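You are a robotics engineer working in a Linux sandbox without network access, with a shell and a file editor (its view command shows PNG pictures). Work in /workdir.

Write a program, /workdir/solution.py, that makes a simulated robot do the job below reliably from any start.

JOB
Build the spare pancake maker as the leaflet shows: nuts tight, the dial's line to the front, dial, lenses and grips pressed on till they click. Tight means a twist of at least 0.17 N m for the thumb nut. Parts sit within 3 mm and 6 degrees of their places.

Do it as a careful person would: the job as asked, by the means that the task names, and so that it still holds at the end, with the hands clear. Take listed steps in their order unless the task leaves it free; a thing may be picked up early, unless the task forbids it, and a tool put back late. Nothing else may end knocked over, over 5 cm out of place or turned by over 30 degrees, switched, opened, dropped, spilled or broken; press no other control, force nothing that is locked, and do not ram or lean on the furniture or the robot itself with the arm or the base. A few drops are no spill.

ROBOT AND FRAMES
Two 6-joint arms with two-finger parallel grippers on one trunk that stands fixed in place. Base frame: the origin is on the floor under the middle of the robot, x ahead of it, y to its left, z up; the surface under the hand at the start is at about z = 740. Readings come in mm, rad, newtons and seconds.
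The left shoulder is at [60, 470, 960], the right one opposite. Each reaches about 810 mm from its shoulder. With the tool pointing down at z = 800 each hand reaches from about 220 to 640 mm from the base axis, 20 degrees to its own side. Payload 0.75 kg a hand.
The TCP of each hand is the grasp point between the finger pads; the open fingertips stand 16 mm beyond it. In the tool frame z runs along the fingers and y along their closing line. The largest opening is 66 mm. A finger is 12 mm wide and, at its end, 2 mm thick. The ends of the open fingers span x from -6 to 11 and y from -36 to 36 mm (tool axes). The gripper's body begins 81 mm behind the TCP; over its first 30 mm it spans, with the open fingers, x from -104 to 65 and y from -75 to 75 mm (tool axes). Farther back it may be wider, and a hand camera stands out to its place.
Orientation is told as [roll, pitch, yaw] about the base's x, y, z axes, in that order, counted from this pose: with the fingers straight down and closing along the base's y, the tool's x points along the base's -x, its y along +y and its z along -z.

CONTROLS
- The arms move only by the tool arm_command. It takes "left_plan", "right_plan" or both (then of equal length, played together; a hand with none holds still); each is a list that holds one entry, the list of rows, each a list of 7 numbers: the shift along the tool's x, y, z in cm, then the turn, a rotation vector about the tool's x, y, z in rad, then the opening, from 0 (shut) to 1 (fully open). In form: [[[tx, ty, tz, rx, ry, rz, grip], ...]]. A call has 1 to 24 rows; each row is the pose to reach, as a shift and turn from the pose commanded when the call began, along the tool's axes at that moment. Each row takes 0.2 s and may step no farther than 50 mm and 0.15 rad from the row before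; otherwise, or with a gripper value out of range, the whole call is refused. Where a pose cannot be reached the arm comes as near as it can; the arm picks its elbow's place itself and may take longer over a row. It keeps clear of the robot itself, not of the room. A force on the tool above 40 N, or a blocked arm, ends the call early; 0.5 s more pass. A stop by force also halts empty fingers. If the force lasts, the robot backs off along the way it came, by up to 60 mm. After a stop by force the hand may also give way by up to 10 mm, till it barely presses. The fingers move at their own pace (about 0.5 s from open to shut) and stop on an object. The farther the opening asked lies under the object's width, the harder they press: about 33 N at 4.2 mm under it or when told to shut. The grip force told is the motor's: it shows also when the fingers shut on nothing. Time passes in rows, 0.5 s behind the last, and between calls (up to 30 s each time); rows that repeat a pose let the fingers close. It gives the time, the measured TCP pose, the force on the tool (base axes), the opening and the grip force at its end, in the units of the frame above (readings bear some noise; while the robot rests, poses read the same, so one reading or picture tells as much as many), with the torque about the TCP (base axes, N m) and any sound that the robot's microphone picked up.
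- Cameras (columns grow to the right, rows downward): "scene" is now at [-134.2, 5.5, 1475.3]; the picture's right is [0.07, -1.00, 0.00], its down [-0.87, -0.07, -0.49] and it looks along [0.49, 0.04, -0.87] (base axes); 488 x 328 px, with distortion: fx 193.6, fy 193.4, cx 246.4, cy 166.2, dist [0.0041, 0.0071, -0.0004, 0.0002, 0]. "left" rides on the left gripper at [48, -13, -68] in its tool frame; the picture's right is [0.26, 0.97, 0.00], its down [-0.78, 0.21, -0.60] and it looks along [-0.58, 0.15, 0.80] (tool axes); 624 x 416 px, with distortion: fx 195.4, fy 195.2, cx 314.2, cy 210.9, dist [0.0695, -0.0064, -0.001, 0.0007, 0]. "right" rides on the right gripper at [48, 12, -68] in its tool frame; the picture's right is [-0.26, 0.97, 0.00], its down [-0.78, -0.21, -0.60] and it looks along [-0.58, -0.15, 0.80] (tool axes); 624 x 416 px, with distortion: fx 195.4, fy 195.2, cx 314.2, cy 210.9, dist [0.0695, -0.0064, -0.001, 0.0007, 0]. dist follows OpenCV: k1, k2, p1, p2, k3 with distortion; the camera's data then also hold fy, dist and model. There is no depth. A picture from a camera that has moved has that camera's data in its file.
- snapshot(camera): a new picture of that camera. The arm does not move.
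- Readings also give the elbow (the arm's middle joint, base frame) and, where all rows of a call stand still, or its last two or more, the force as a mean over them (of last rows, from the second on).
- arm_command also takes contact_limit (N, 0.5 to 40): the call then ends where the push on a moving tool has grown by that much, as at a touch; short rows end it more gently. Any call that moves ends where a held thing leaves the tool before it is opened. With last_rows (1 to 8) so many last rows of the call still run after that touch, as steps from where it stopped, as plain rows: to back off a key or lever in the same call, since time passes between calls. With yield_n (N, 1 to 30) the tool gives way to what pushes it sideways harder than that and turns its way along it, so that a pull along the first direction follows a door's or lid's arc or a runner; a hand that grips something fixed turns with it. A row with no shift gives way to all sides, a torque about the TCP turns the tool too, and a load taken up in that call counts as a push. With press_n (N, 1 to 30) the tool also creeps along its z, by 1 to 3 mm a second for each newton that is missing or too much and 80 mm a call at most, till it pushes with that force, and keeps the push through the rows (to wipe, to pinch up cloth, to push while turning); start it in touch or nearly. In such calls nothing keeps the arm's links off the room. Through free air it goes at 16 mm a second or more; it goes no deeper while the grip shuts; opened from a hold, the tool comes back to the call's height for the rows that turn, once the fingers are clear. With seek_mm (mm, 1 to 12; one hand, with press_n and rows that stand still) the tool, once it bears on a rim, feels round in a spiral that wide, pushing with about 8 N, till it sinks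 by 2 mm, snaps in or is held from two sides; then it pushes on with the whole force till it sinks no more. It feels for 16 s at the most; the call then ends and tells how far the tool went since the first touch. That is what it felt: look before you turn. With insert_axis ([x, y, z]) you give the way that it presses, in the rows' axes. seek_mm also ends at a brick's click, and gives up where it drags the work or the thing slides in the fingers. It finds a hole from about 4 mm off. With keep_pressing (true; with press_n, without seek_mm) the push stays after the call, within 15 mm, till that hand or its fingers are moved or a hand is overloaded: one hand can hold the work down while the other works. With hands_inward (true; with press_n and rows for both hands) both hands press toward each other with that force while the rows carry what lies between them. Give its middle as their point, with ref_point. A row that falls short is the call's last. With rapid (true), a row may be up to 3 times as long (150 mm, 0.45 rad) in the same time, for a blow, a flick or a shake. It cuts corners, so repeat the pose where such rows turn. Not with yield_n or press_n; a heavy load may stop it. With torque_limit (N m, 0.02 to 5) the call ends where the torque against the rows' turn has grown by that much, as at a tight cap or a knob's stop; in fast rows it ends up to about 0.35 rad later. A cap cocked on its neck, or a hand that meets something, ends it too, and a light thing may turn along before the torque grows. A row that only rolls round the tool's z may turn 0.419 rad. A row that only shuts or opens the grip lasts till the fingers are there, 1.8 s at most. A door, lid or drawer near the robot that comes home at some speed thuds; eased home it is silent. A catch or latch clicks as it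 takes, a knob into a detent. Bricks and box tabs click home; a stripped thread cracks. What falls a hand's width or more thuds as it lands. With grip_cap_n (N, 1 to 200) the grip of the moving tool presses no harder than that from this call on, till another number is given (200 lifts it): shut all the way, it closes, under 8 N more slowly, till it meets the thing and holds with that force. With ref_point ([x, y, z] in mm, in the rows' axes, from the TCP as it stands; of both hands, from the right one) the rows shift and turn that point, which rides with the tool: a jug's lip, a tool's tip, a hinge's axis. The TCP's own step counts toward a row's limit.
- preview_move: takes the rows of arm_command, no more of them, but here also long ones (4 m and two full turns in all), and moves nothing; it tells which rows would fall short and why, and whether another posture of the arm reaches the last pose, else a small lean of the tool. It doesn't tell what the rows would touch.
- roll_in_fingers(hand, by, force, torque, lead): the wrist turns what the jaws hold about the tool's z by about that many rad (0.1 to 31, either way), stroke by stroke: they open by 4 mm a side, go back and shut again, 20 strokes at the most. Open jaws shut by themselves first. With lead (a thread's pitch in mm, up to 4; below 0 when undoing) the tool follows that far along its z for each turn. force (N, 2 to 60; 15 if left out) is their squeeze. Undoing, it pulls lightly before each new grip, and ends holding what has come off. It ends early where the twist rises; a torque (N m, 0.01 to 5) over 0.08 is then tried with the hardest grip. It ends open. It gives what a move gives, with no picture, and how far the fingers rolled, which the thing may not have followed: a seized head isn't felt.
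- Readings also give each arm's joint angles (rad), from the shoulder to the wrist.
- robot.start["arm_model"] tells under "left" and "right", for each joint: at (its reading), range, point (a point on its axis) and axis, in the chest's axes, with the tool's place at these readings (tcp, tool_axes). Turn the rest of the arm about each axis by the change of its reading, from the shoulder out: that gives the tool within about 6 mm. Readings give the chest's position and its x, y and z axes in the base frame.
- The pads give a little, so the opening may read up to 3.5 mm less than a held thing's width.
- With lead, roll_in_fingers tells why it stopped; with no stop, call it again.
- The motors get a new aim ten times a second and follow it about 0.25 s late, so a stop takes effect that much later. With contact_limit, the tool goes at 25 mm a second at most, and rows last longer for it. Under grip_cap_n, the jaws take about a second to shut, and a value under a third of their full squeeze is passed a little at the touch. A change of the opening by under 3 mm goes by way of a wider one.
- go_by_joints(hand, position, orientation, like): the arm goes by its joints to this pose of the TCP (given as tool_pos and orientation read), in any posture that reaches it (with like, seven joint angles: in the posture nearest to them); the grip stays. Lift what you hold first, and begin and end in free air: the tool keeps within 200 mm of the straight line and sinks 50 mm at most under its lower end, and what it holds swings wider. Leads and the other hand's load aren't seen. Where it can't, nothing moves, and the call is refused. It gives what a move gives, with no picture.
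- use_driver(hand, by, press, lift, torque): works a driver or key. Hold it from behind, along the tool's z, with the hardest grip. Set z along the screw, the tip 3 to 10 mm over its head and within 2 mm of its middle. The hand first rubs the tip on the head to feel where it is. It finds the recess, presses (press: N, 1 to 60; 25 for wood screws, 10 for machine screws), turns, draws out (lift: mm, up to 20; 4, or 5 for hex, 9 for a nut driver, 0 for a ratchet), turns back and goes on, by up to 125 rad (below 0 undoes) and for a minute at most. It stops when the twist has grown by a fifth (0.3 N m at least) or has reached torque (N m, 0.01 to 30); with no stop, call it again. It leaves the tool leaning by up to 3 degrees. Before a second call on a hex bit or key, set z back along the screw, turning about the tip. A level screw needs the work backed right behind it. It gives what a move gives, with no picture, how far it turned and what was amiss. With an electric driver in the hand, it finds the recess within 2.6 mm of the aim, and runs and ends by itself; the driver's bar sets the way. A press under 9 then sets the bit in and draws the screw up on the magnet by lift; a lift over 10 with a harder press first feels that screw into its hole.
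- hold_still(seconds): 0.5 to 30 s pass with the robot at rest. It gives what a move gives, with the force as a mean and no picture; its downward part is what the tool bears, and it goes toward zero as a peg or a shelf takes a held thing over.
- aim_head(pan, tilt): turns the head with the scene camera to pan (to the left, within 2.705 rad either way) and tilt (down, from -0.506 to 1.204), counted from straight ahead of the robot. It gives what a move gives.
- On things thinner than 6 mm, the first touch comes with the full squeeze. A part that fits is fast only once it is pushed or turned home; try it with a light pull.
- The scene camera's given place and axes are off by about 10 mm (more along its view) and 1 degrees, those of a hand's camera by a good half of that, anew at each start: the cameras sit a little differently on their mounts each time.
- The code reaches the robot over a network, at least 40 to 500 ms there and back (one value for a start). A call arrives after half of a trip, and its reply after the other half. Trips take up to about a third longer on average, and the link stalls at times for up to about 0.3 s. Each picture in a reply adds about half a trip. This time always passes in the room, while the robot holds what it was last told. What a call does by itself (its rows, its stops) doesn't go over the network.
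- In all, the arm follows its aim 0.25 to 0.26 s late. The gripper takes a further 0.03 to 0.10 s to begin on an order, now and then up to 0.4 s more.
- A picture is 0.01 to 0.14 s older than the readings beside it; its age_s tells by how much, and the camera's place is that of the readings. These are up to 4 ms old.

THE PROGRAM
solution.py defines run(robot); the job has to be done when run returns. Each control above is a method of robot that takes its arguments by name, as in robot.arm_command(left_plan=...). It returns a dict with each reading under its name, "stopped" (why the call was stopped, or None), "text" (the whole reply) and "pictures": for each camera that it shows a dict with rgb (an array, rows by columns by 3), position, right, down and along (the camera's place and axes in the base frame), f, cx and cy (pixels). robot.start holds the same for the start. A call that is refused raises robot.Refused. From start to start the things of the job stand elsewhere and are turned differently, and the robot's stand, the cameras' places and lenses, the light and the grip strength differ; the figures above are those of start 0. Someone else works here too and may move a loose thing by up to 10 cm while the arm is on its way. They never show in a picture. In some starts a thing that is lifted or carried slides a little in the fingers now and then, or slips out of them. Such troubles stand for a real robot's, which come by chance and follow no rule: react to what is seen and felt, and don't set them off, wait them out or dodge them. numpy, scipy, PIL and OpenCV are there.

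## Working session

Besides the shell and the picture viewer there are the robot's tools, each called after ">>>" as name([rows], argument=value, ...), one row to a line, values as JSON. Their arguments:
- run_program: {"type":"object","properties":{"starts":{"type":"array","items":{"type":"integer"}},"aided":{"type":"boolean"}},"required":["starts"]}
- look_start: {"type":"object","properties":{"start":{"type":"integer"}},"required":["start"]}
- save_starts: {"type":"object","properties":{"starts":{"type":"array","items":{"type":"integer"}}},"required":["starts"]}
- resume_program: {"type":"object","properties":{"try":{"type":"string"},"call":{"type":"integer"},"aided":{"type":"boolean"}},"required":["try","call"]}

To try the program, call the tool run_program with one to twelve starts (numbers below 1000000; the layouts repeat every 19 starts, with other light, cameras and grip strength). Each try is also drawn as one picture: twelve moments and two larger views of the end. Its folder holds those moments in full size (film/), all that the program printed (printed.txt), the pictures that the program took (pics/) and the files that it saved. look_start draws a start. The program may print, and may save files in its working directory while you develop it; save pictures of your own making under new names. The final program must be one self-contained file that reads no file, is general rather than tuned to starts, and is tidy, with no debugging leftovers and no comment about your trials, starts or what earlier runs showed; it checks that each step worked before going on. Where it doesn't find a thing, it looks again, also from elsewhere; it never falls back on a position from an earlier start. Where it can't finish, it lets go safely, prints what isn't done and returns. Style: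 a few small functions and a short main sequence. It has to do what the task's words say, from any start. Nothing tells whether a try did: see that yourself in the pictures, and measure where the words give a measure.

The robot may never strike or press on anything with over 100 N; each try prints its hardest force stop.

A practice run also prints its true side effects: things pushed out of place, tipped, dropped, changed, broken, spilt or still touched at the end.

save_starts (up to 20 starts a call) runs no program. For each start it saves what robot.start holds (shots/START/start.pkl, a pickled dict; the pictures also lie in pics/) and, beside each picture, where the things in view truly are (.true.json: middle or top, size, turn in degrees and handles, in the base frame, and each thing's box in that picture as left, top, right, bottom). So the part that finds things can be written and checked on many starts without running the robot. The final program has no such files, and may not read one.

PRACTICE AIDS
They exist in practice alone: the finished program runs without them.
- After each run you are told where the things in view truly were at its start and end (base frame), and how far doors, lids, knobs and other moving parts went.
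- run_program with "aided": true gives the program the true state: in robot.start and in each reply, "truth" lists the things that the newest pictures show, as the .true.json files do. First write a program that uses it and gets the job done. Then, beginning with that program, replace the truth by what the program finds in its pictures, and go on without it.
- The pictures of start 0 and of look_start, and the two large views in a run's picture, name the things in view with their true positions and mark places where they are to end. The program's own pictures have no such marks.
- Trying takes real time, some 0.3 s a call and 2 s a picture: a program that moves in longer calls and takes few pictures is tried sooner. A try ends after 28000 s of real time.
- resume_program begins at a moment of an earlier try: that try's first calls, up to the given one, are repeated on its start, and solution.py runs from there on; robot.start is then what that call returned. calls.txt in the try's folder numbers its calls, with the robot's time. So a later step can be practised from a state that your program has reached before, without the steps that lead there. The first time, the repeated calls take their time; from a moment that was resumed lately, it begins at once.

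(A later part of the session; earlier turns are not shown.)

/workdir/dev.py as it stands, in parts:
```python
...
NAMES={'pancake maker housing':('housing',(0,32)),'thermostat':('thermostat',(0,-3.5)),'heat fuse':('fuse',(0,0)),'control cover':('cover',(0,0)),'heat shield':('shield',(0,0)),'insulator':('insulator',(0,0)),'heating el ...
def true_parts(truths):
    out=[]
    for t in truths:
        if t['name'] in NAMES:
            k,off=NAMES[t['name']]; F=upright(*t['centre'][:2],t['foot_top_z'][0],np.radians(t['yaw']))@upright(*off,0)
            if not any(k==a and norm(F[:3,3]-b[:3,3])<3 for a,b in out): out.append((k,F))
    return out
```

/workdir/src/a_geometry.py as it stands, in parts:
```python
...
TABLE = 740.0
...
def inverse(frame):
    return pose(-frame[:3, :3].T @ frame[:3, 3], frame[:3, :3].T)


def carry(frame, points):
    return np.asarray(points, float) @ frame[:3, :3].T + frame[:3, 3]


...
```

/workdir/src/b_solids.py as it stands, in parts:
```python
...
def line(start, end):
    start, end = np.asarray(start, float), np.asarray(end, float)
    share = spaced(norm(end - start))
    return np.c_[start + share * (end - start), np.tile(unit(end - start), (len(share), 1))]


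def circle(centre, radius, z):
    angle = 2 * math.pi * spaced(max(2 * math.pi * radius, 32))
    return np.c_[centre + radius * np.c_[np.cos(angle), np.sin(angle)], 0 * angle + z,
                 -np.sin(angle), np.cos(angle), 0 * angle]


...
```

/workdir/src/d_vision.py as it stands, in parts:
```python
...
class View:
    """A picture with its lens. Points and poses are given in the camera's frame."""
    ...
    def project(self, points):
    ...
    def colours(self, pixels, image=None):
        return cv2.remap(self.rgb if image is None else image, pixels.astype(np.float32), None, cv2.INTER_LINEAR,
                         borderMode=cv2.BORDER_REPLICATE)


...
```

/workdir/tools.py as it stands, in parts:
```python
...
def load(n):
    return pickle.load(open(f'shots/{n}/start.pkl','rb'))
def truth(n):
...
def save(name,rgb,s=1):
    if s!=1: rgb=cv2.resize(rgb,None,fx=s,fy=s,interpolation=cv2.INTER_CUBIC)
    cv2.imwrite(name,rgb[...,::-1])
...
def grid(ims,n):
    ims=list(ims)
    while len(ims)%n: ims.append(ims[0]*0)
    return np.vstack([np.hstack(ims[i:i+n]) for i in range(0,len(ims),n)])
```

```bash
cd /workdir && cat src/f_world.py src/g_hand.py src/i_plan.py
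```

```text
# ---------------------------------------------------------------- what is known: one Kalman filter over arms and parts

ON_TABLE = np.array([1, 1, 0.01, 0.0001, 0.0001, 0])


class Belief:
    """One Gaussian over the small errors of several estimates."""

    def __init__(self):
        self.covariance, self.estimates = np.zeros((0, 0)), []

    def add(self, value, sigmas):
        estimate = Estimate(value, np.arange(6) + len(self.covariance))
        self.estimates.append(estimate)
        self.covariance = np.pad(self.covariance, (0, 6))
        self.blur(estimate, sigmas)
        return estimate

    def blur(self, estimate, sigmas, keep=1.0):
        """Keeps a share of what is known about an estimate and adds new doubt."""
        self.covariance[estimate.slots] *= keep
        self.covariance[:, estimate.slots] *= keep
        self.covariance[estimate.slots, estimate.slots] += np.square(sigmas)

    def predict(self, function, estimates):
        """A pose that depends on some estimates, and its covariance with all errors and with itself."""
        expected, slopes = function(), np.zeros((6, len(self.covariance)))
        for estimate in estimates:
            value = estimate.value
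            for slot, step in zip(estimate.slots, 1e-4 * np.eye(6)):
                estimate.move(step)
                slopes[:, slot] = step_between(expected, function()) / 1e-4
                estimate.value = value
        cross = self.covariance @ slopes.T
        return expected, cross, slopes @ cross + np.diag([1e-4] * 3 + [1e-8] * 3)

    def learn(self, prediction, found):
        expected, cross, spread = prediction
        gain = cross @ np.linalg.inv(spread)
        correction = gain @ step_between(expected, found.frame)
        for estimate in self.estimates:
            estimate.move(correction[estimate.slots])
        left = np.linalg.inv(np.linalg.inv(spread) + found.information)
        self.covariance -= gain @ (spread - left) @ gain.T


@dataclass(eq=False)
class Estimate:
    """A pose, or six numbers."""
    value: np.ndarray
    slots: np.ndarray

    def move(self, step):
        self.value = nudged(self.value, step) if self.value.ndim == 2 else self.value + step


def finger_mask(view, mount, opening):
    mask = np.zeros(view.hidden.shape, np.uint8)
    mask[-80:] = 1
    for side, points in itertools.product(SIDES, (WEDGE + KNUCKLE[:1], KNUCKLE)):
        pixels = view.project(carry(inverse(mount), on_finger(points, side, opening)))
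        cv2.fillConvexPoly(mask, cv2.convexHull(np.rint(pixels).astype(np.int32)), 1)
    return cv2.dilate(mask, np.ones((7, 7), np.uint8)) > 0

# ---------------------------------------------------------------- a hand with its camera, and the parts that it sees

WOBBLE = np.array([0.6, 0.6, 0.9, 0.003, 0.003, 0.0015])
PINCH = np.array([1.0, 0.0, 10.0])


@dataclass(eq=False)
class Part:
    """A part whose place is known relative to its carrier: the table (None), a hand or another part."""
    kind: str
    place: Estimate
    carrier: object = None

    def frame(self):
        return self.carrier.frame() @ self.place.value if self.carrier else self.place.value

    def estimates(self):
        return [self.place] + (self.carrier.estimates() if self.carrier else [])


class Hand(Arm):
    """An arm that knows how wrong its readings are, and so moves in terms of true poses."""

    def __init__(self, robot, side, belief):
        super().__init__(robot, side)
        self.belief, self.looked_from, self.view = belief, self.joints, None
        mount = inverse(tool_pose(side, self.joints)) @ View(robot.start["pictures"][side]).told
        self.offsets = belief.add(np.zeros(6), [0.04] * 6)
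        self.stand = belief.add(np.eye(4), (3, 2, 2, 0, 0, 0))
        self.wobble = belief.add(np.zeros(6), WOBBLE)
        self.mount = belief.add(mount, (4, 4, 7, 0.007, 0.007, 0.007))

    def frame(self):
        return nudged(self.stand.value @ tool_pose(self.side, self.joints + self.offsets.value), self.wobble.value)

    def camera(self):
        return self.frame() @ self.mount.value

    def estimates(self):
        return [self.offsets, self.stand, self.wobble]

    def posture(self, tool):
        bare = inverse(self.stand.value) @ tool @ inverse(nudged(np.eye(4), self.wobble.value))
        return joint_angles(self.side, bare) - self.offsets.value

    def look(self):
        self.view = View(self.robot.snapshot(camera=self.side)["pictures"][self.side])
        self.view.hidden = finger_mask(self.view, self.mount.value, self.opening)
        keep = 0.98 * math.exp(-norm(self.joints - self.looked_from) / 0.5)
        self.belief.blur(self.wobble, WOBBLE * math.sqrt(1 - keep ** 2), keep)
        self.wobble.value, self.looked_from = self.wobble.value * keep, self.joints
        return self.view

    def travel(self, tool, height, pace=1.0):
        """Goes up to the height, across and down to the pose."""
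        here = self.frame()
        start, end = (self.posture(shifted(frame, UP * max(height - frame[2, 3], 0))) for frame in (here, tool))
        route = []
        for joints in np.linspace(start, end, 8):
            frame = tool_pose(self.side, joints + self.offsets.value)
            route.append(self.posture(shifted(frame, UP * max(height - frame[2, 3], 0))))
        route += [self.posture(tool)]
        self.bias *= 0.5
        return self.play(self.rows([self.balanced(joints) for joints in route], pace))

    def miss(self, tool, point):
        """How far a point of the tool, and its heading, are from where they would be at that pose."""
        here = self.frame()
        return np.r_[carry(tool, point) - carry(here, point), turn_vector(tool[:3, :3] @ here[:3, :3].T)]

    def correct(self, tool, point, learn=True):
        """One step to a pose. Small errors of the sticky shoulder and elbow are made up for by the wrist."""
        change, miss = self.posture(tool) - self.joints, self.miss(tool, point)
        slopes = jacobian(self.side, self.joints + self.offsets.value, point)
        change[:3] *= np.abs(change[:3]) > (0.004, 0.0015, 0.006)
        left = self.miss(tool, point) - slopes[:, :3] @ change[:3]
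        if np.abs(change).max() < 0.03:
            change[3:] = np.linalg.solve(slopes[[0, 1, 5], 3:], left[[0, 1, 5]])
        self.step(self.joints + change, np.abs(change) > 0.0005, learn)

    def settle(self, tool, point=PINCH, within=(1.0, 1.0), tries=5):
        """Steps to a pose till the point is within so many mm, sideways and in height."""
        for _ in range(tries):
            miss = self.miss(tool, point)
            if norm(miss[:2]) < within[0] and abs(miss[2]) < within[1] and norm(miss[3:]) < 0.025:
                return True
            self.correct(tool, point)
        return False


class Bench:
    """Both hands and all the parts."""

    def __init__(self, robot):
        self.robot, self.belief, self.parts = robot, Belief(), []
        self.hands = [Hand(robot, side, self.belief) for side in SHOULDERS]

    def add(self, kind, frame, sigmas):
        self.parts.append(Part(kind, self.belief.add(frame, sigmas)))
        return self.parts[-1]

    def hand_over(self, part, carrier, place, sigmas):
        part.carrier, part.place.value = carrier, place
        self.belief.blur(part.place, sigmas, 0)

    def see(self, hand, part, tries=3, least=0.5):
        """Matches a part to the hand's last picture and learns from it. Returns whether it was there."""
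        prediction = self.belief.predict(lambda: inverse(hand.camera()) @ part.frame(),
                                         list({id(e): e for e in [hand.mount, *hand.estimates(), *part.estimates()]}.values()))
        others = [(MODELS[other.kind], inverse(hand.camera()) @ other.frame()) for other in self.parts
                  if other is not part and norm(other.frame()[:2, 3] - part.frame()[:2, 3]) < 200]
        found = fit(hand.view, MODELS[part.kind], prediction[0], prediction[2], others, tries)
        self.last = (part, prediction, found)
        if found.quality < least or found.edges < 15:
            return False
        self.belief.learn(prediction, found)
        return True

    def find_fingers(self, hand, pictures):
        """Finds how the camera sits on the hand from the fingers in the mean of several pictures."""
        view = View(dict(pictures[0], rgb=np.mean([picture["rgb"] for picture in pictures], 0)))
        prediction = self.belief.predict(lambda: inverse(hand.mount.value), [hand.mount])
        found = fit(view, MODELS["fingers"], prediction[0], prediction[2], tries=6)
        self.belief.learn(prediction, found)
        return found.quality

# ---------------------------------------------------------------- choosing grasps

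@dataclass
class Hold:
    """How a kind of part is held: its width there, the height, and the spots as (x, y, degrees of the closing line)."""
    width: float
    height: float
    spots: list
    symmetry: int
    pitch: float = 0.5


ALL_ROUND = [(0, 0, degrees) for degrees in range(0, 180, 15)]
HOLDS = {
    "housing": Hold(28.8, 33, [(*at, 135) for at in STUDS], 1),
    "fuse": Hold(14, 13.5, [(0, 0, 0)], 2),
    "thermostat": Hold(34, 16, [(0, 0, 0)], 1),
    "cover": Hold(54, 24, [(30 * s, 0, 90) for s in SIDES], 1),
    "green lens": Hold(16, 10.5, ALL_ROUND, 24),
    "red lens": Hold(16, 10.5, ALL_ROUND, 24),
    "dial": Hold(28, 11, ALL_ROUND, 1),
    "shield": Hold(22, 14, ALL_ROUND, 3),
    "insulator": Hold(34, 11.5, ALL_ROUND, 24),
    "element": Hold(7.8, 4, [(*polar(58, degrees), degrees) for degrees in (5, 30, 150, 175)], 1),
    "plate": Hold(10.4, 13, [(*at, 0) for at in PEGS], 2),
    "nut": Hold(24, 13, ALL_ROUND, 24),
    "grip": Hold(26, 18, ALL_ROUND, 24),
}


@functools.cache
def relief(kind):
    """Points on a part as it looks from above."""
    eye = 1e5 * UP
    spots = np.array([(x, y, 0) for x in np.arange(-130, 131, 2.0) for y in np.arange(-160, 131, 2.0)])
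    depth = first_hit([(MODELS[kind], np.eye(4))], eye, spots - eye)[0]
    return eye + (spots - eye)[np.isfinite(depth)] * depth[np.isfinite(depth), None]


@functools.cache
def hand_points(opening):
    """Points on the outside of the fingers and under the gripper's body and camera."""
    finger = [(x + along * (16 - z) / 50, out * (2 + 0.36 * (16 - z)), z) for z in (16, 12, 8, 3, -3, -10, -20, -34, -50)
              for x, along, out in ((-5, -18, 0.3), (1, -2, 1), (7, 10, 1), (7, 10, 0))]
    body = [(x, y, -81) for x in np.linspace(-104, 65, 7) for y in np.linspace(-75, 75, 7)]
    camera = [(x, y, -62) for x in (45, 70) for y in (-30, 0, 30)]
    return np.vstack([on_finger(finger, side, opening) for side in SIDES] + [body, camera])


def obstacles(parts):
    return cKDTree(np.vstack([carry(part.frame(), relief(part.kind)) for part in parts]))


def grasps(kind):
    """The tool poses, in the part's frame, at which it can be held."""
    hold = HOLDS[kind]
    for (x, y, degrees), flip, pitch in itertools.product(hold.spots, (-90, 90), np.arange(-0.48, 0.5, 0.12)):
        if abs(pitch) < hold.pitch:
            yield pose((x, y, hold.height), about_z(math.radians(degrees + flip)) @ about_y(pitch) @ DOWN) @ pose(-PINCH)


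def awkwardness(hand, tool, opening, things):
    """The cost of working at a tool pose: near the joints' limits, close to other things, or leaning."""
    joints = hand.posture(tool)
    slack = np.minimum(joints - LOWEST, HIGHEST - joints)
    if slack.min() < 0.08:
        return math.inf
    points = carry(tool, hand_points(opening))
    gap = min(things.query(points, distance_upper_bound=12)[0].min(), 12, points[:, 2].min() - TABLE + 8)
    return (0.1 / slack).sum() + 4 / (gap + 0.1) + 3 * math.acos(min(-tool[2, 2], 1)) + 0.3 * abs(joints[3])


@dataclass
class Plan:
    cost: float
    hand: Hand
    grasp: np.ndarray
    goal: np.ndarray


def choose_grasp(bench, part, goals):
    """The best way to take a part from where it is to one of the goal poses."""
    hold, things = HOLDS[part.kind], obstacles([other for other in bench.parts if other is not part])
    goals = [goal @ upright(0, 0, 0, 2 * math.pi * k / hold.symmetry) for goal in goals for k in range(hold.symmetry)]
    best, known = Plan(math.inf, None, None, None), {}
    for hand, grasp in itertools.product(bench.hands, grasps(part.kind)):
        first = awkwardness(hand, part.frame() @ grasp, min(hold.width + 14, FULL_OPENING), things)
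        for goal in goals if first < best.cost else ():
            key = (hand.side, ((goal @ grasp).round(2) + 0.0).tobytes())
            if key not in known:
                known[key] = awkwardness(hand, goal @ grasp, hold.width + 4, things)
            if first + known[key] < best.cost:
                best = Plan(first + known[key], hand, grasp, goal)
    return best


def safe_height(bench, start, end, reach, skip=None):
    """The height of the highest thing within that reach of the way between two places."""
    points = np.vstack([carry(part.frame(), relief(part.kind)) for part in bench.parts if part is not skip])
    way = (end - start)[:2]
    share = np.clip((points[:, :2] - start[:2]) @ way / (way @ way + 1e-9), 0, 1)
    near = norm(points[:, :2] - start[:2] - share[:, None] * way) < reach + 0.15 * norm(way)
    return points[near, 2].max(initial=TABLE)
```

```bash
cd /workdir && cat x/lib.py x/e1.py; cat dev.py; cat show.py; cat bund.py; cat t18.py
```

```text
import pickle, time
np.set_printoptions(suppress=True,linewidth=200,precision=1)
NAMES={'pancake maker housing':('housing',(0,32)),'thermostat':('thermostat',(0,-3.5)),'heat fuse':('fuse',(0,0)),'control cover':('cover',(0,0)),'heat shield':('shield',(0,0)),'insulator':('insulator',(0,0)),'heating element':('element',(0,12.5)),'hot plate':('plate',(0,0)),'heat dial':('dial',(0,0)),'red lens':('red lens',(0,0)),'green lens':('green lens',(0,0)),'thumb nut':('nut',(0,0)),'handle grip':('grip',(0,0))}
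def true_parts(truths):
    out=[]
    for t in truths:
        if t['name'] in NAMES:
            k,off=NAMES[t['name']]; F=upright(*t['centre'][:2],t['foot_top_z'][0],np.radians(t['yaw']))@upright(*off,0)
            if not any(k==a and norm(F[:3,3]-b[:3,3])<3 for a,b in out): out.append((k,F))
    return out
class Spy:
    def __init__(s,robot): s.r=robot; s.start=robot.start; s.Refused=robot.Refused; s.n=0; s.pics=0; s.truth=robot.start.get('truth'); s.t=0; s.log=[]; s.f=open('trace.txt','w')
    def say(s,*a): print(f'[{s.n} p{s.pics} {s.t:.0f}s]',*a,file=s.f,flush=True)
    def __getattr__(s,name):
        def call(**k):
            r=getattr(s.r,name)(**k); s.n+=1; s.t=r.get('t',s.t)
            if name=='snapshot' and not s.pics: s.say(list(r),r['text'])
            if name=='snapshot': s.pics+=1; s.truth=r.get('truth'); s.pic=r['pictures'][k['camera']]
            odd=[l for l in r['text'].split('\n') if not l.startswith(('left_','right_','t:','chest','head','left joints','right joints'))]
            if odd and name!='snapshot': s.say('  <',name,odd)
            return r
        return call
def instrument(spy):
    see=Bench.see
    def see2(b,hand,part,*a,**k):
        ok=see(b,hand,part,*a,**k); _,p,f=b.last; d=step_between(p[0],f.frame)
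        spy.say('  see',part.kind,ok,f'q={f.quality:.2f} n={f.edges}',d[:3],np.degrees(d[3:]))
        spy.log.append(dict(tag='see',pic=spy.pics,h=hand.side,kind=part.kind,frame=f.frame,pred=p[0],spread=p[2],q=f.quality,mount=hand.mount.value,opening=hand.opening,others=[(o.kind,inverse(hand.camera())@o.frame()) for o in b.parts if o is not part]))
        return ok
    Bench.see=see2
    look=Hand.look
    def look2(h):
        v=look(h); spy.log.append(dict(tag='pic',pic=spy.pics,data=spy.pic)); return v
    Hand.look=look2
    step=Arm.step
    def step2(a,goal,moving,*r,**k):
        q=a.joints.copy(); bias=a.bias.copy(); step(a,goal,moving,*r,**k)
        spy.log.append(dict(tag='step',h=a.side,q=q,goal=goal,moving=moving,after=a.joints.copy(),bias=bias,n=spy.n))
    Arm.step=step2
    cor=Hand.correct
    def cor2(h,tool,point,*r,**k):
        m=h.miss(tool,point); cor(h,tool,point,*r,**k); n=h.miss(tool,point); spy.say('    step',m[:3],'->',n[:3],np.degrees(n[3:]))
    Hand.correct=cor2
def setup(robot):
    spy=Spy(robot); instrument(spy); b=Bench(spy)
    for k,F in true_parts(robot.start['truth']): b.add(k,F,(1.5,1.5,0.2,0.002,0.002,0.02))
    for h in b.hands:
        s=1 if h.side=='left' else -1
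        h.jump(h.posture(hand_pose(h.side,(350,s*420,960),0)))
    return spy,b
def calibrate(spy,b,h):
    s=1 if h.side=='left' else -1; pics=[]; views=[]
    for p,yaw in (((330,250,960),0),((470,100,930),-1.2),((520,330,900),-2.4),((350,300,900),0.9)):
        T=hand_pose(h.side,(p[0],s*p[1],p[2]),s*yaw); h.travel(T,0); h.play([h.aim]*2); h.look(); pics.append(spy.pic); views.append((h.view,h.joints))
    spy.say('fingers',b.find_fingers(h,pics)); q=h.joints
    order=['housing','plate','cover','shield','insulator','thermostat','dial','fuse']
    for v,j in views:
        h.view,h.joints=v,j; v.hidden=finger_mask(v,h.mount.value,65.9); b.belief.blur(h.wobble,WOBBLE,0); h.wobble.value=np.zeros(6)
        for k in order:
            for p in b.parts:
                if p.kind==k and (v.shows((inverse(h.camera())@p.frame())[:3,3],10) or k=='housing'): b.see(h,p,6 if k=='housing' else 3)
    spy.say('offsets',np.degrees(h.offsets.value),h.stand.value[:3,3])
def rel_truth(spy,kind):
    T=true_parts(spy.truth); H=[F for k,F in T if k=='housing']
    return [((inverse(H[0])@F)[:3,3],round(math.degrees(yaw_of(inverse(H[0])@F))),[t['tilt'] for t in spy.truth if NAMES.get(t['name'],('',))[0]==kind]) for k,F in T if k==kind] if H else None

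def pick(spy,b,part,plan):
    h=plan.hand; hold=HOLDS[part.kind]; top=relief(part.kind)[:,2].max()
    G=lambda up:shifted(part.frame()@plan.grasp,UP*up)
    h.grip=min(hold.width+22,66)/66
    h.travel(G(top+35),TABLE+120); h.play([h.aim]); h.look(); b.see(h,part)
    h.settle(G(top-hold.height+14),within=(2,3)); h.look(); b.see(h,part)
    h.settle(G(0),within=(1,1)); h.look(); b.see(h,part); h.settle(G(0),within=(1,1))
    place=inverse(h.frame())@part.frame(); h.set_opening(0); h.play([h.aim]*2)
    spy.say('opening',h.opening,h.reply[h.side+'_grip_force'])
    centre=carry(place,carry(plan.grasp,PINCH)); place=shifted(place,(0,-centre[1],0))
    b.hand_over(part,h,place,(0.8,0.8,0.8,0.02,0.02,0.03))
    h.travel(shifted(h.frame(),UP*45),0,0.5); h.play([h.aim]); h.look(); b.see(h,part)
def insert(spy,b,part,plan,parent,seat,entry,force,mode):
    h=plan.hand; housing=[p for p in b.parts if p.kind=='housing'][0]
    seat=min((seat@upright(0,0,0,2*math.pi*k/HOLDS[part.kind].symmetry) for k in range(HOLDS[part.kind].symmetry)),key=lambda s:abs(wrap(yaw_of(parent.frame()@s)-yaw_of(plan.goal))))
    G=lambda up:shifted(parent.frame()@seat@inverse(part.place.value),UP*up)
    P=lambda:part.place.value[:3,3]
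    def observe():
        h.look(); b.belief.blur(part.place,(.1,.1,.1,.003,.003,.003)); b.see(h,housing); b.see(h,part)
        if parent is not housing: b.see(h,parent)
        spy.say('off',step_between(parent.frame()@seat,part.frame())*(1,1,1,57,57,57),rel_truth(spy,part.kind))
    h.travel(G(entry+30),TABLE+75+(h.frame()-part.frame())[2,3],0.7); h.play([h.aim]); observe()
    h.settle(G(entry+8),P(),(1.5,2)); observe()
    h.settle(G(entry+2),P(),(0.3,0.8)); observe()
    h.settle(G(entry+1.5),P(),(0.25,1.0),3)
    for attempt in range(4):
        h.correct(G(entry-3),P(),False); z=-h.miss(G(0),P())[2]; spy.say('height',z,'entry',entry)
        if z<entry-1.5: break
        observe()
        if mode==1:
            r=spy.arm_command(**{h.side+'_plan':[[[0,0,0,0,0,0,0]]*3]},press_n=10,seek_mm=3,insert_axis=(h.frame()[:3,:3].T@-UP).tolist()); h.note(r); h.aim=h.joints; observe(); break
        h.settle(G(entry+1.5),P(),(0.25,0.8)); observe(); h.settle(G(entry+1.5),P(),(0.25,1.0),3)
    while -h.miss(G(0),P())[2]>2:
        z=-h.miss(G(0),P())[2]; h.correct(G(max(z-4,-1)),P(),False)
        if -h.miss(G(0),P())[2]>z-1: break
    observe(); rest=h.aim
    for f in force:
        h.play(h.rows([h.balanced(h.joints)+h.give(-UP*f,P())],0.3)+[h.balanced(h.joints)+h.give(-UP*f,P())]*2); spy.say('press',f,h.miss(G(0),P())[:3],h.reply[h.side+'_ft_force'])
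    h.play(h.rows([h.balanced(h.joints)],0.5)); observe()
    b.hand_over(part,parent,seat,(.4,.4,1,.01,.01,.02))
    h.set_opening(HOLDS[part.kind].width+8)
    h.travel(shifted(h.frame(),UP*40),0,0.4); h.play([h.aim]); h.look(); b.see(h,housing); b.see(h,part)
    spy.say('final',part.place.value[:3,3],rel_truth(spy,part.kind)); print(part.kind,part.place.value[:3,3],rel_truth(spy,part.kind))
def run(robot):
    spy,b=setup(robot); h=b.hands[0]
    try:
        calibrate(spy,b,h); one=lambda k:[p for p in b.parts if p.kind==k][0]
        for kind,parent,seat,entry,force in (('fuse','housing',upright(-34.1,PANEL,11.6),4.7,(8,15)),('thermostat','housing',upright(0,PANEL,11.6),4.7,(8,15)),('cover','housing',upright(0,PANEL,11.6),16,(8,15)),('green lens','cover',upright(36,0,26),10,(8,14,20,26)),('red lens','cover',upright(-36,0,26),10,(8,14,20,26)),('dial','thermostat',upright(0,0,27),13,(8,14,20,26))):
            part=one(kind); t=time.time(); hands=b.hands; b.hands=hands[:1]; plan=choose_grasp(b,part,[one(parent).frame()@seat]); b.hands=hands
            spy.say('=====',kind,plan.cost,time.time()-t)
            if plan.hand is None: continue
            spy.say('grasp',plan.grasp[:3,3],np.degrees(turn_vector(plan.goal@plan.grasp@pose((0,0,0),DOWN))))
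            pick(spy,b,part,plan); insert(spy,b,part,plan,one(parent),seat,entry,force,0)
        h.travel(hand_pose('left',(350,420,960),0),900)
    finally: pickle.dump(spy.log,open('log.pkl','wb'))
import pickle, json, glob, os, sys
exec(''.join(open(f).read() for f in sorted(glob.glob('/workdir/src/[a-y]_*.py'))))
from tools import load, truth, save, grid
np.set_printoptions(suppress=True,linewidth=200,precision=2)
def overlay(view,rgb,items,s=3,box=None,flip=True):
    im=cv2.resize(rgb,None,fx=s,fy=s,interpolation=cv2.INTER_CUBIC)
    allp=[]
    for k,(solids,frame) in enumerate(items):
        o=Outline(view,solids,frame,[it for j,it in enumerate(items) if j!=k])
        if len(o.points)==0: continue
        px=o.pixels(frame); off,cl=o.match(frame,1.5); allp.append(px)
        for p,d,c in zip(px,off,cl):
            cv2.circle(im,tuple(np.rint(((p+0.5)*s-0.5)*16).astype(int)),14,(0,255,0) if c>0.2 and abs(d)<0.6 else (255,0,255),-1,cv2.LINE_AA,4)
    if box is not None:
        c=np.vstack(allp); c=(c.min(0)+c.max(0))/2 if len(box)==2 else np.array(box[2:])
        im=cv2.getRectSubPix(im,(int(box[0]*s),int(box[1]*s)),(float(round(c[0]*s)),float(round(c[1]*s))))
    return im[::-1,::-1] if flip else im
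def readpose(r,h): return pose(r[h+'_tool_pos'],Rotation.from_euler('xyz',r[h+'_orientation']).as_matrix()@np.diag([-1,1,-1]))
def darkmask(L,h):
    m=np.percentile(np.array([e['pic']['rgb'].max(2) for e in L if e['h']==h]),85,axis=0)<95
    return cv2.dilate(cv2.morphologyEx(m.astype(np.uint8),cv2.MORPH_OPEN,np.ones((3,3))),np.ones((7,7)))>0
def rect(view,frame,z,x0,x1,y0,y1,s,gridstep=10):
    X,Y=np.meshgrid(np.arange(x0,x1,1/s),np.arange(y1,y0,-1/s))
    im=view.colours(view.project(carry(frame,np.stack([X,Y,0*X+z],-1)))).astype(np.uint8).copy()
    for x in range(int(np.ceil(x0/gridstep))*gridstep,int(x1),gridstep):
        for y in range(int(np.ceil(y0/gridstep))*gridstep,int(y1),gridstep):
            cv2.circle(im,(int(round((x-x0)*s)),int(round((y1-y)*s))),2 if x%50==0 and y%50==0 else 1,(255,0,0) if x*y else (0,160,0),-1)
    return im
_sp=spaced
def bundle(make,par,free,views,frames,iters=6,reach=2.0,fixpose=False,priors=None,verbose=True,psig=5.0):
    """adjust model params + per-view poses"""
    global spaced
    par=dict(par); frames=list(frames)
    for it in range(iters):
        rows=[];rhs=[];ws=[]
        nP=len(free); n=nP+6*len(views)
        A=np.zeros((n,n)); b=np.zeros(n); res=[]
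        for k,(v,F) in enumerate(zip(views,frames)):
            rec=[]
            def sp1(l): s=_sp(l); rec.append(s); return s
            spaced=sp1; o=Outline(v,make(par),F); spaced=_sp
            if len(o.points)<10: continue
            r=reach*(1-0.5*it/max(iters-1,1)); off,cl=o.match(F,round(r*2)/2)
            J=np.zeros((len(off),n)); J[:,nP+6*k:nP+6*k+6]=(o.motion(F)*o.normal[...,None]).sum(1)
            px=o.pixels(F)
            for j,name in enumerate(free):
                p2=dict(par); p2[name]+=0.01; itr=iter(rec); spaced=lambda l:next(itr)
                E=np.vstack([s.edges(inverse(F)[:3,3]) for s in make(p2)]); spaced=_sp
                J[:,j]=((v.project(carry(F,E[o.index,:3]))-px)*o.normal).sum(1)/0.01
            w=cl/(1+(off/(0.45*r))**2)**2
            A+=(J.T*w)@J; b+=J.T@(w*off); res.append(np.mean(np.sqrt(cl)*np.exp(-(off/0.9)**2)))
            if priors is not None:
                S=np.linalg.inv(priors[k][1]); sl=slice(nP+6*k,nP+6*k+6); A[sl,sl]+=S; b[sl]-=S@step_between(priors[k][0],F)
        A+=np.diag([1/psig**2]*nP+([1e8]*6 if fixpose else [1e-2]*3+[100]*3)*len(views))
        d=np.linalg.solve(A,b)
        for j,name in enumerate(free): par[name]+=d[j]
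        frames=[nudged(F,d[nP+6*k:nP+6*k+6]) for k,F in enumerate(frames)]
    if verbose:
        sd=np.sqrt(np.diag(np.linalg.inv(A)))
        print(' '.join(f'{nm}={par[nm]:.2f}({sd[j]:.2f})' for j,nm in enumerate(free))); print('q',np.array(res))
    return par,frames
def cam_spread(F,mm,rad):
    """covariance of body step due to camera pose uncertainty"""
    I=inverse(F); R,t=I[:3,:3],I[:3,3]
    K=np.array([[0,-t[2],t[1]],[t[2],0,-t[0]],[-t[1],t[0],0]])
    Ad=np.block([[R,K@R],[np.zeros((3,3)),R]])
    return Ad@np.diag([mm**2]*3+[rad**2]*3)@Ad.T
NAMES={'pancake maker housing':('housing',(0,32)),'thermostat':('thermostat',(0,-3.5)),'heat fuse':('fuse',(0,0)),'control cover':('cover',(0,0)),'heat shield':('shield',(0,0)),'insulator':('insulator',(0,0)),'heating element':('element',(0,12.5)),'hot plate':('plate',(0,0)),'heat dial':('dial',(0,0)),'red lens':('red lens',(0,0)),'green lens':('green lens',(0,0)),'thumb nut':('nut',(0,0)),'handle grip':('grip',(0,0))}
def true_parts(truths):
    out=[]
    for t in truths:
        if t['name'] in NAMES:
            k,off=NAMES[t['name']]; F=upright(*t['centre'][:2],t['foot_top_z'][0],np.radians(t['yaw']))@upright(*off,0)
            if not any(k==a and norm(F[:3,3]-b[:3,3])<3 for a,b in out): out.append((k,F))
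    return out
from dev import *
def logs(run): return pickle.load(open(glob.glob(f'runs/{run}*/log.pkl')[0],'rb'))
def panel(L,pic,kinds=None,s=3,size=(130,110),on=None,marks=True):
    data=[e for e in L if e['tag']=='pic' and e['pic']==pic][0]['data']; S=[e for e in L if e['tag']=='see' and e['pic']==pic]
    v=View(data); v.hidden=finger_mask(v,S[0]['mount'],S[0]['opening'])
    im=cv2.resize(data['rgb'],None,fx=s,fy=s,interpolation=cv2.INTER_CUBIC); c=None
    for e in S:
        if kinds and e['kind'] not in kinds: continue
        o=Outline(v,MODELS[e['kind']],e['frame'],[(MODELS[k],F) for k,F in e['others']])
        if not len(o.points): continue
        px=o.pixels(e['frame']); off,cl=o.match(e['frame'],1.5)
        if e['kind']!='housing' and (c is None or e['kind']==on): c=(px.min(0)+px.max(0))/2
        for p,d,k in zip(px,off,cl):
            if marks: cv2.circle(im,tuple(np.rint(((p+0.5)*s-0.5)*16).astype(int)),14,(0,255,0) if k>0.2 and abs(d)<0.6 else (255,0,255),-1,cv2.LINE_AA,4)
    if c is None: c=np.array([314,230.])
    im=cv2.getRectSubPix(im,(int(size[0]*s),int(size[1]*s)),(float(round(c[0]*s)),float(round(c[1]*s))))[::-1,::-1].copy()
    cv2.putText(im,str(pic),(3,14),0,0.5,(255,255,0)); return im
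if __name__=='__main__':
    L=logs(sys.argv[1]); size=tuple(map(int,os.environ.get('SZ','130,110').split(',')))
    save('v/a.png',grid([panel(L,abs(int(p)),marks=int(p)>0,size=size,s=int(os.environ.get('S',3))) for p in sys.argv[2:]],int(os.environ.get('N',4))))
from show import *
import dev
def records(runs,kind,minq=0.35,maxd=190,step=1):
    out=[]
    for run in runs:
      for f in glob.glob(f'runs/{run}*/log.pkl'):
        L=pickle.load(open(f,'rb')); P={e['pic']:e['data'] for e in L if e['tag']=='pic'}
        for e in [e for e in L if e['tag']=='see' and e['kind']==kind and e['q']>minq and norm(e['frame'][:3,3])<maxd and e['pic']>4][::step]:
            v=View(P[e['pic']]); v.hidden=finger_mask(v,e['mount'],e['opening'])
            out.append(dict(e,view=v,rgb=P[e['pic']]['rgb'],occ=[(MODELS[k],F) for k,F in e['others'] if norm(F[:3,3]-e['frame'][:3,3])<200]))
    return out
def adjust(make,par,free,R,iters=6,reach=2.5,prior=(1.0,0.01),psig=3.0):
    par=dict(par); nP=len(free); n=nP+6*len(R); sp0=dev.spaced
    for e in R: e.setdefault('F',e['frame'])
    for it in range(iters):
        A=np.zeros((n,n)); b=np.zeros(n); res=[]
        for k,e in enumerate(R):
            v,F=e['view'],e['F']; rec=[]; sl=slice(nP+6*k,nP+6*k+6)
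            S=np.linalg.inv(e['spread']+np.diag([prior[0]**2]*3+[prior[1]**2]*3)); A[sl,sl]+=S; b[sl]-=S@step_between(e['pred'],F)
            def sp1(l): s=sp0(l); rec.append(s); return s
            M=make(par); dev.spaced=sp1; o=Outline(v,M,F,e['occ']); dev.spaced=sp0
            if len(o.points)<10: continue
            r=reach*(1-0.5*it/max(iters-1,1)); off,cl=o.match(F,round(r*2)/2)
            J=np.zeros((len(off),n)); J[:,sl]=(o.motion(F)*o.normal[...,None]).sum(1); px=o.pixels(F)
            for j,name in enumerate(free):
                p2=dict(par); p2[name]+=0.01; M=make(p2); itr=iter(rec); dev.spaced=lambda l:next(itr)
                E=np.vstack([s.edges(inverse(F)[:3,3]) for s in M]); dev.spaced=sp0
                J[:,j]=((v.project(carry(F,E[o.index,:3]))-px)*o.normal).sum(1)/0.01
            w=cl/(1+(off/(0.45*r))**2)**2
            A+=(J.T*w)@J; b+=J.T@(w*off); res.append(np.mean(np.sqrt(cl)*np.exp(-(off/0.9)**2)))
        A+=np.diag([1/psig**2]*nP+[0]*(n-nP)); d=np.linalg.solve(A,b)
        for j,name in enumerate(free): par[name]+=d[j]
        for k,e in enumerate(R): e['F']=nudged(e['F'],d[nP+6*k:nP+6*k+6])
    sd=np.sqrt(np.diag(np.linalg.inv(A)))
    print(' '.join(f'{nm}={par[nm]:.2f}({sd[j]:.2f})' for j,nm in enumerate(free))); print('q',np.median([e['q'] for e in R]).round(2),'->',np.percentile(res,[10,50,90]),len(res))
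    return par
def draw(M,R,s=3,size=(130,110),at=(0,0,0),n=4,name='v/a.png'):
    ims=[]
    for e in R:
        F=e.get('F',e['frame']); o=Outline(e['view'],M,F,e['occ']); im=cv2.resize(e['rgb'],None,fx=s,fy=s,interpolation=cv2.INTER_CUBIC)
        if len(o.points):
            off,cl=o.match(F,1.5)
            for p,d,k in zip(o.pixels(F),off,cl): cv2.circle(im,tuple(np.rint(((p+0.5)*s-0.5)*16).astype(int)),14,(0,255,0) if k>0.2 and abs(d)<0.6 else (255,0,255),-1,cv2.LINE_AA,4)
        c=e['view'].project(carry(F,at)); ims.append(cv2.getRectSubPix(im,(int(size[0]*s),int(size[1]*s)),(float(round(c[0]*s)),float(round(c[1]*s))))[::-1,::-1])
    save(name,grid(ims,n))
from bund import *
R=records(['011'],'fuse',0.3)
mk=lambda p:[box(YELLOW,p['w'],p['l'],0,p['h']),*[box(GREY,p['pw'],p['pl'],p['h'],p['h'],(0,p['py']*s)) for s in SIDES]]
p=adjust(mk,dict(w=13.6,l=25.5,h=14.5,pw=8.5,pl=4.5,py=8.2),['w','l','h','pw','pl','py'],R,8,3,prior=(1.5,0.01)); draw(mk(p),R[:8],4,(90,90),(0,0,8),name='v/b.png')
def mk(p): return [Round(CREAM, p['R'], p['f'], p['top'], bore=p['bore']), Round(CREAM, p['bore'], p['f'], p['bf']),
   box(CREAM, p['pw'], 79, p['f'], p['fl'], (0, p['py'])),
   *frame_of_bars(CREAM, p['cw'], p['cd'], p['ct'], p['fl'], p['rim'], (0, p['y'])),
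   *frame_of_bars(BLACK, p['tw'], p['td'], p['wall'], p['fl'], p['srim'], (0, p['y'])),
   *frame_of_bars(BLACK, p['fw'], p['fd'], p['wall'], p['fl'], p['srim'], (p['fx'], p['y'])),
   *[Round(CREAM, p['br'], p['f'], p['bt'], polar(p['sr'],a)) for a in (225,45)], *[Round(METAL, 3, p['bt'], 58, polar(p['sr'],a)) for a in (225,45)],
   *[Round(METAL, 3.2, p['bf'], p['pt'], at) for at in PINS],
   box(CREAM, 41, 12, 12, 32.4, (0, -81.6)), box(CREAM, 7, 12, 32.4, 42.6, (0, -81.6)),
   *[box(YELLOW, 8, 12, 32.4, 32.4, (11 * s, -81.6)) for s in SIDES]]
p=dict(R=95,f=6,top=44,bore=90.8,bf=10,pw=115,fl=10,py=-119.5,cw=106.8,cd=54.7,ct=3.5,rim=16,y=-126,tw=35.4,td=25.5,wall=2.9,srim=16,fw=15.4,fd=27.5,fx=-34.1,br=14.4,bt=44,sr=108,pt=32)
R=[e for e in records(['011'],'housing',0.5,400) if e['pic']<28]
p=adjust(mk,p,[k for k in p if k not in('R','top','fl','sr')],R,6,2.5); draw(mk(p),R[::3][:6],2.5,(250,170),(0,-110,12),3)
```

View /workdir/start0/pics/000_scene.png

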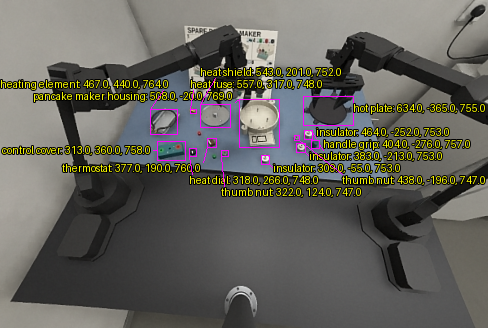

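```bash
cd /workdir && ls shots/0 shots/0/pics v | head -80; python -c "
from tools import *
for t in truth(0): print(t)
" | cut -c1-420; cat tools.py
```

```text
shots/0:
pics
start.pkl

shots/0/pics:
000_left.json
000_left.png
000_left.true.json
000_right.json
000_right.png
000_right.true.json
000_scene.json
000_scene.png
000_scene.true.json

v:
a.png
b.png
c.png
m0.png
m1.png
m2.png
m3.png
{'name': 'pancake maker housing', 'centre': [508.0, -20.0, 769.0], 'size': [191.0, 254.0, 58.0], 'yaw': -80.0, 'tilt': 0, 'foot_top_z': [740.0, 798.0], 'box': [239, 99, 279, 147]}
{'name': 'thermostat', 'centre': [377.0, 190.0, 760.0], 'size': [34.0, 31.0, 40.0], 'yaw': -145.0, 'tilt': 0, 'foot_top_z': [740.0, 780.0], 'box': [207, 138, 216, 147]}
{'name': 'heat fuse', 'centre': [557.0, 317.0, 748.0], 'size': [14.0, 26.0, 16.0], 'yaw': -18.0, 'tilt': 0, 'foot_top_z': [740.0, 756.0], 'box': [190, 109, 196, 113]}
{'name': 'control cover', 'centre': [313.0, 360.0, 758.0], 'size': [106.0, 54.0, 36.0], 'yaw': 109.0, 'tilt': 0, 'foot_top_z': [740.0, 776.0], 'box': [157, 141, 185, 160]}
{'name': 'heat shield', 'centre': [543.0, 201.0, 752.0], 'size': [144.0, 144.0, 25.0], 'yaw': -102.0, 'tilt': 0, 'foot_top_z': [740.0, 765.0], 'box': [200, 104, 230, 127]}
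{'name': 'insulator', 'centre': [464.0, -252.0, 753.0], 'size': [34.0, 34.0, 27.0], 'yaw': 27.0, 'tilt': 0, 'foot_top_z': [740.0, 767.0], 'box': [304, 130, 312, 139]}
{'name': 'insulator', 'centre': [383.0, -213.0, 753.0], 'size': [34.0, 34.0, 27.0], 'yaw': 105.0, 'tilt': 0, 'foot_top_z': [740.0, 767.0], 'box': [296, 143, 305, 152]}
{'name': 'insulator', 'centre': [309.0, -55.0, 753.0], 'size': [34.0, 34.0, 27.0], 'yaw': 167.0, 'tilt': 0, 'foot_top_z': [740.0, 767.0], 'box': [261, 155, 269, 164]}
{'name': 'heating element', 'centre': [467.0, 440.0, 764.0], 'size': [124.0, 149.0, 8.0], 'yaw': -107.0, 'tilt': 0, 'foot_top_z': [760.0, 768.0], 'box': [150, 109, 177, 134]}
{'name': 'hot plate', 'centre': [634.0, -365.0, 755.0], 'size': [252.0, 190.0, 31.0], 'yaw': 96.0, 'tilt': 0, 'foot_top_z': [740.0, 771.0], 'box': [303, 96, 353, 125]}
{'name': 'heat dial', 'centre': [318.0, 266.0, 748.0], 'size': [28.0, 28.0, 16.0], 'yaw': -73.0, 'tilt': 0, 'foot_top_z': [740.0, 756.0], 'box': [189, 148, 196, 156]}
{'name': 'red lens', 'centre': [422.0, 257.0, 748.0], 'size': [16.0, 16.0, 16.0], 'yaw': -8.0, 'tilt': 0, 'foot_top_z': [740.0, 756.0]}
{'name': 'green lens', 'centre': [303.0, 167.0, 748.0], 'size': [16.0, 16.0, 16.0], 'yaw': -110.0, 'tilt': 0, 'foot_top_z': [740.0, 756.0]}
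{'name': 'thumb nut', 'centre': [322.0, 124.0, 747.0], 'size': [24.0, 24.0, 15.0], 'yaw': 114.0, 'tilt': 0, 'foot_top_z': [740.0, 755.0], 'box': [221, 150, 228, 156]}
{'name': 'handle grip', 'centre': [404.0, -276.0, 757.0], 'size': [26.0, 26.0, 34.0], 'yaw': -100.0, 'tilt': 0, 'foot_top_z': [740.0, 774.0], 'box': [311, 140, 319, 148]}
{'name': 'thumb nut', 'centre': [438.0, -196.0, 747.0], 'size': [24.0, 24.0, 15.0], 'yaw': -64.0, 'tilt': 0, 'foot_top_z': [740.0, 755.0], 'box': [294, 135, 299, 140]}
import pickle, json, numpy as np, cv2, glob, os
def load(n):
    return pickle.load(open(f'shots/{n}/start.pkl','rb'))
def truth(n):
    d={}
    out=[]
    for c in ['scene','left','right']:
        for t in json.load(open(f'shots/{n}/pics/000_{c}.true.json'))['things']:
            k=(t['name'],tuple(t['centre']))
            if k not in d:
                d[k]=t; out.append(t)
    return out
def save(name,rgb,s=1):
    if s!=1: rgb=cv2.resize(rgb,None,fx=s,fy=s,interpolation=cv2.INTER_CUBIC)
    cv2.imwrite(name,rgb[...,::-1])
def proj(pic,P):
    P=np.atleast_2d(P)-pic['position']; c=P@np.array([pic['right'],pic['down'],pic['along']]).T
    x,y=c[:,0]/c[:,2],c[:,1]/c[:,2]; k1,k2,p1,p2,k3=pic['dist']; r=x*x+y*y; d=1+k1*r+k2*r*r
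    return np.c_[pic['f']*(x*d+2*p1*x*y+p2*(r+2*x*x))+pic['cx'],pic['fy']*(y*d+p1*(r+2*y*y)+2*p2*x*y)+pic['cy']]
def crop(pic,P,w,s):
    u=proj(pic,P)[0]
    return cv2.resize(cv2.getRectSubPix(pic['rgb'],(w,w),(float(round(u[0])),float(round(u[1]))))[::-1,::-1],None,fx=s,fy=s,interpolation=cv2.INTER_CUBIC)
def grid(ims,n):
    ims=list(ims)
    while len(ims)%n: ims.append(ims[0]*0)
    return np.vstack([np.hstack(ims[i:i+n]) for i in range(0,len(ims),n)])
```

```bash
cd /workdir && export OMP_NUM_THREADS=1 && python -c "
from tools import *
L=pickle.load(open('runs/007_start0/log.pkl','rb'))
print(len(L),L[28].keys())
ims=[L[i]['pic']['rgb'][::-1,::-1][60:380,130:500] for i in (29,30,36,37,38,39,40,41)]
save('v/a.png',grid(ims,4),1.2)
"; ls runs; ls runs/006_start0/pics | head -5
```

```text
42 dict_keys(['tag', 'h', 'read', 'pic', 'truth', 'cmd'])
002_start1
003_start0
004_start0
005_start0
006_start0
007_start0
008_start0
008_start19
009_start0
009_start1
009_start10
009_start11
009_start2
009_start3
009_start4
009_start5
009_start6
009_start7
009_start8
009_start9
010_start1
010_start10
011_start0
012_start1
012_start2
012_start3
013_start1
014_start0
015_start0
000_left.json
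000_left.png
000_right.json
000_right.png
000_scene.json
```

View /workdir/v/a.png

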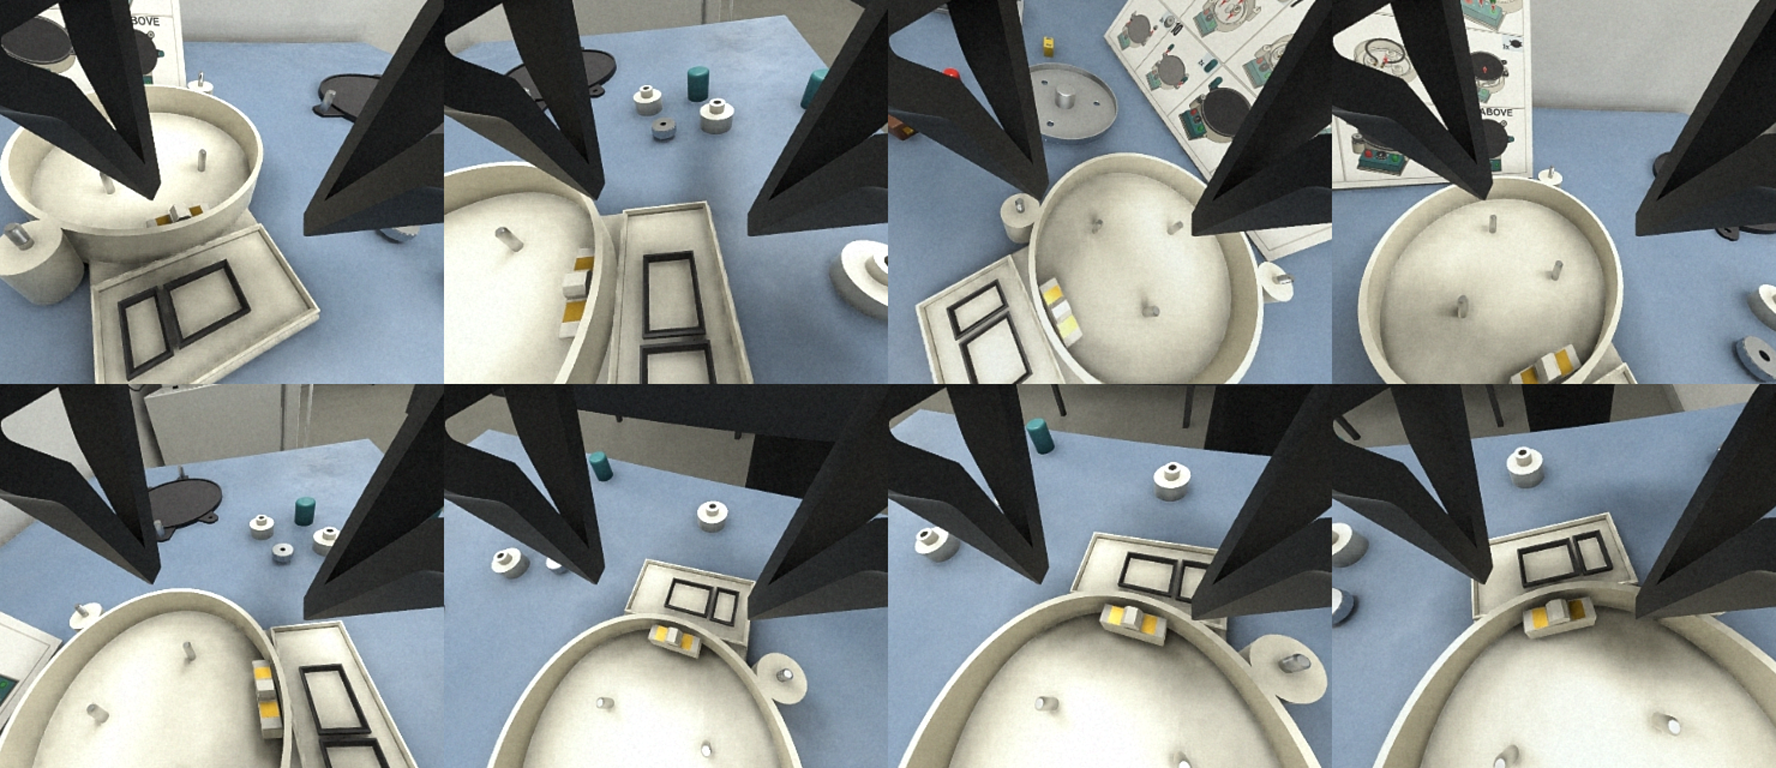

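```bash
cd /workdir && export OMP_NUM_THREADS=1
cat > t19.py <<'E'
from dev import *
ims=[]
for n in range(19):
    S=load(n); v=View(S['pictures']['scene'])
    X,Y=np.meshgrid(np.arange(950,100,-3.0),np.arange(750,-650,-3.0),indexing='ij')
    im=v.colours(v.project(carry(inverse(v.told),np.stack([X,Y,0*X+TABLE],-1)))).astype(np.uint8).copy()
    P=lambda x,y:(int(round((750-y)/3)),int(round((950-x)/3)))
    for s in (-470,470): cv2.circle(im,P(60,s),int(570/3),(255,255,0),1)
    for x in (200,300,700): cv2.line(im,P(x,750),P(x,600),(255,0,0),1)
    for k,F in true_parts(truth(n)): cv2.putText(im,k[:2],P(*F[:2,3]),0,0.35,(255,0,255))
    cv2.putText(im,str(n),(5,20),0,0.7,(255,255,255),2); ims.append(im)
    for t in truth(n):
        if t['name'] not in NAMES: print(n,t['name'],t['centre'],t['size'],t['yaw'],t['tilt'],t['foot_top_z'])
save('v/a.png',grid(ims,4))
E
python t19.py
```

```text
(no output)
```

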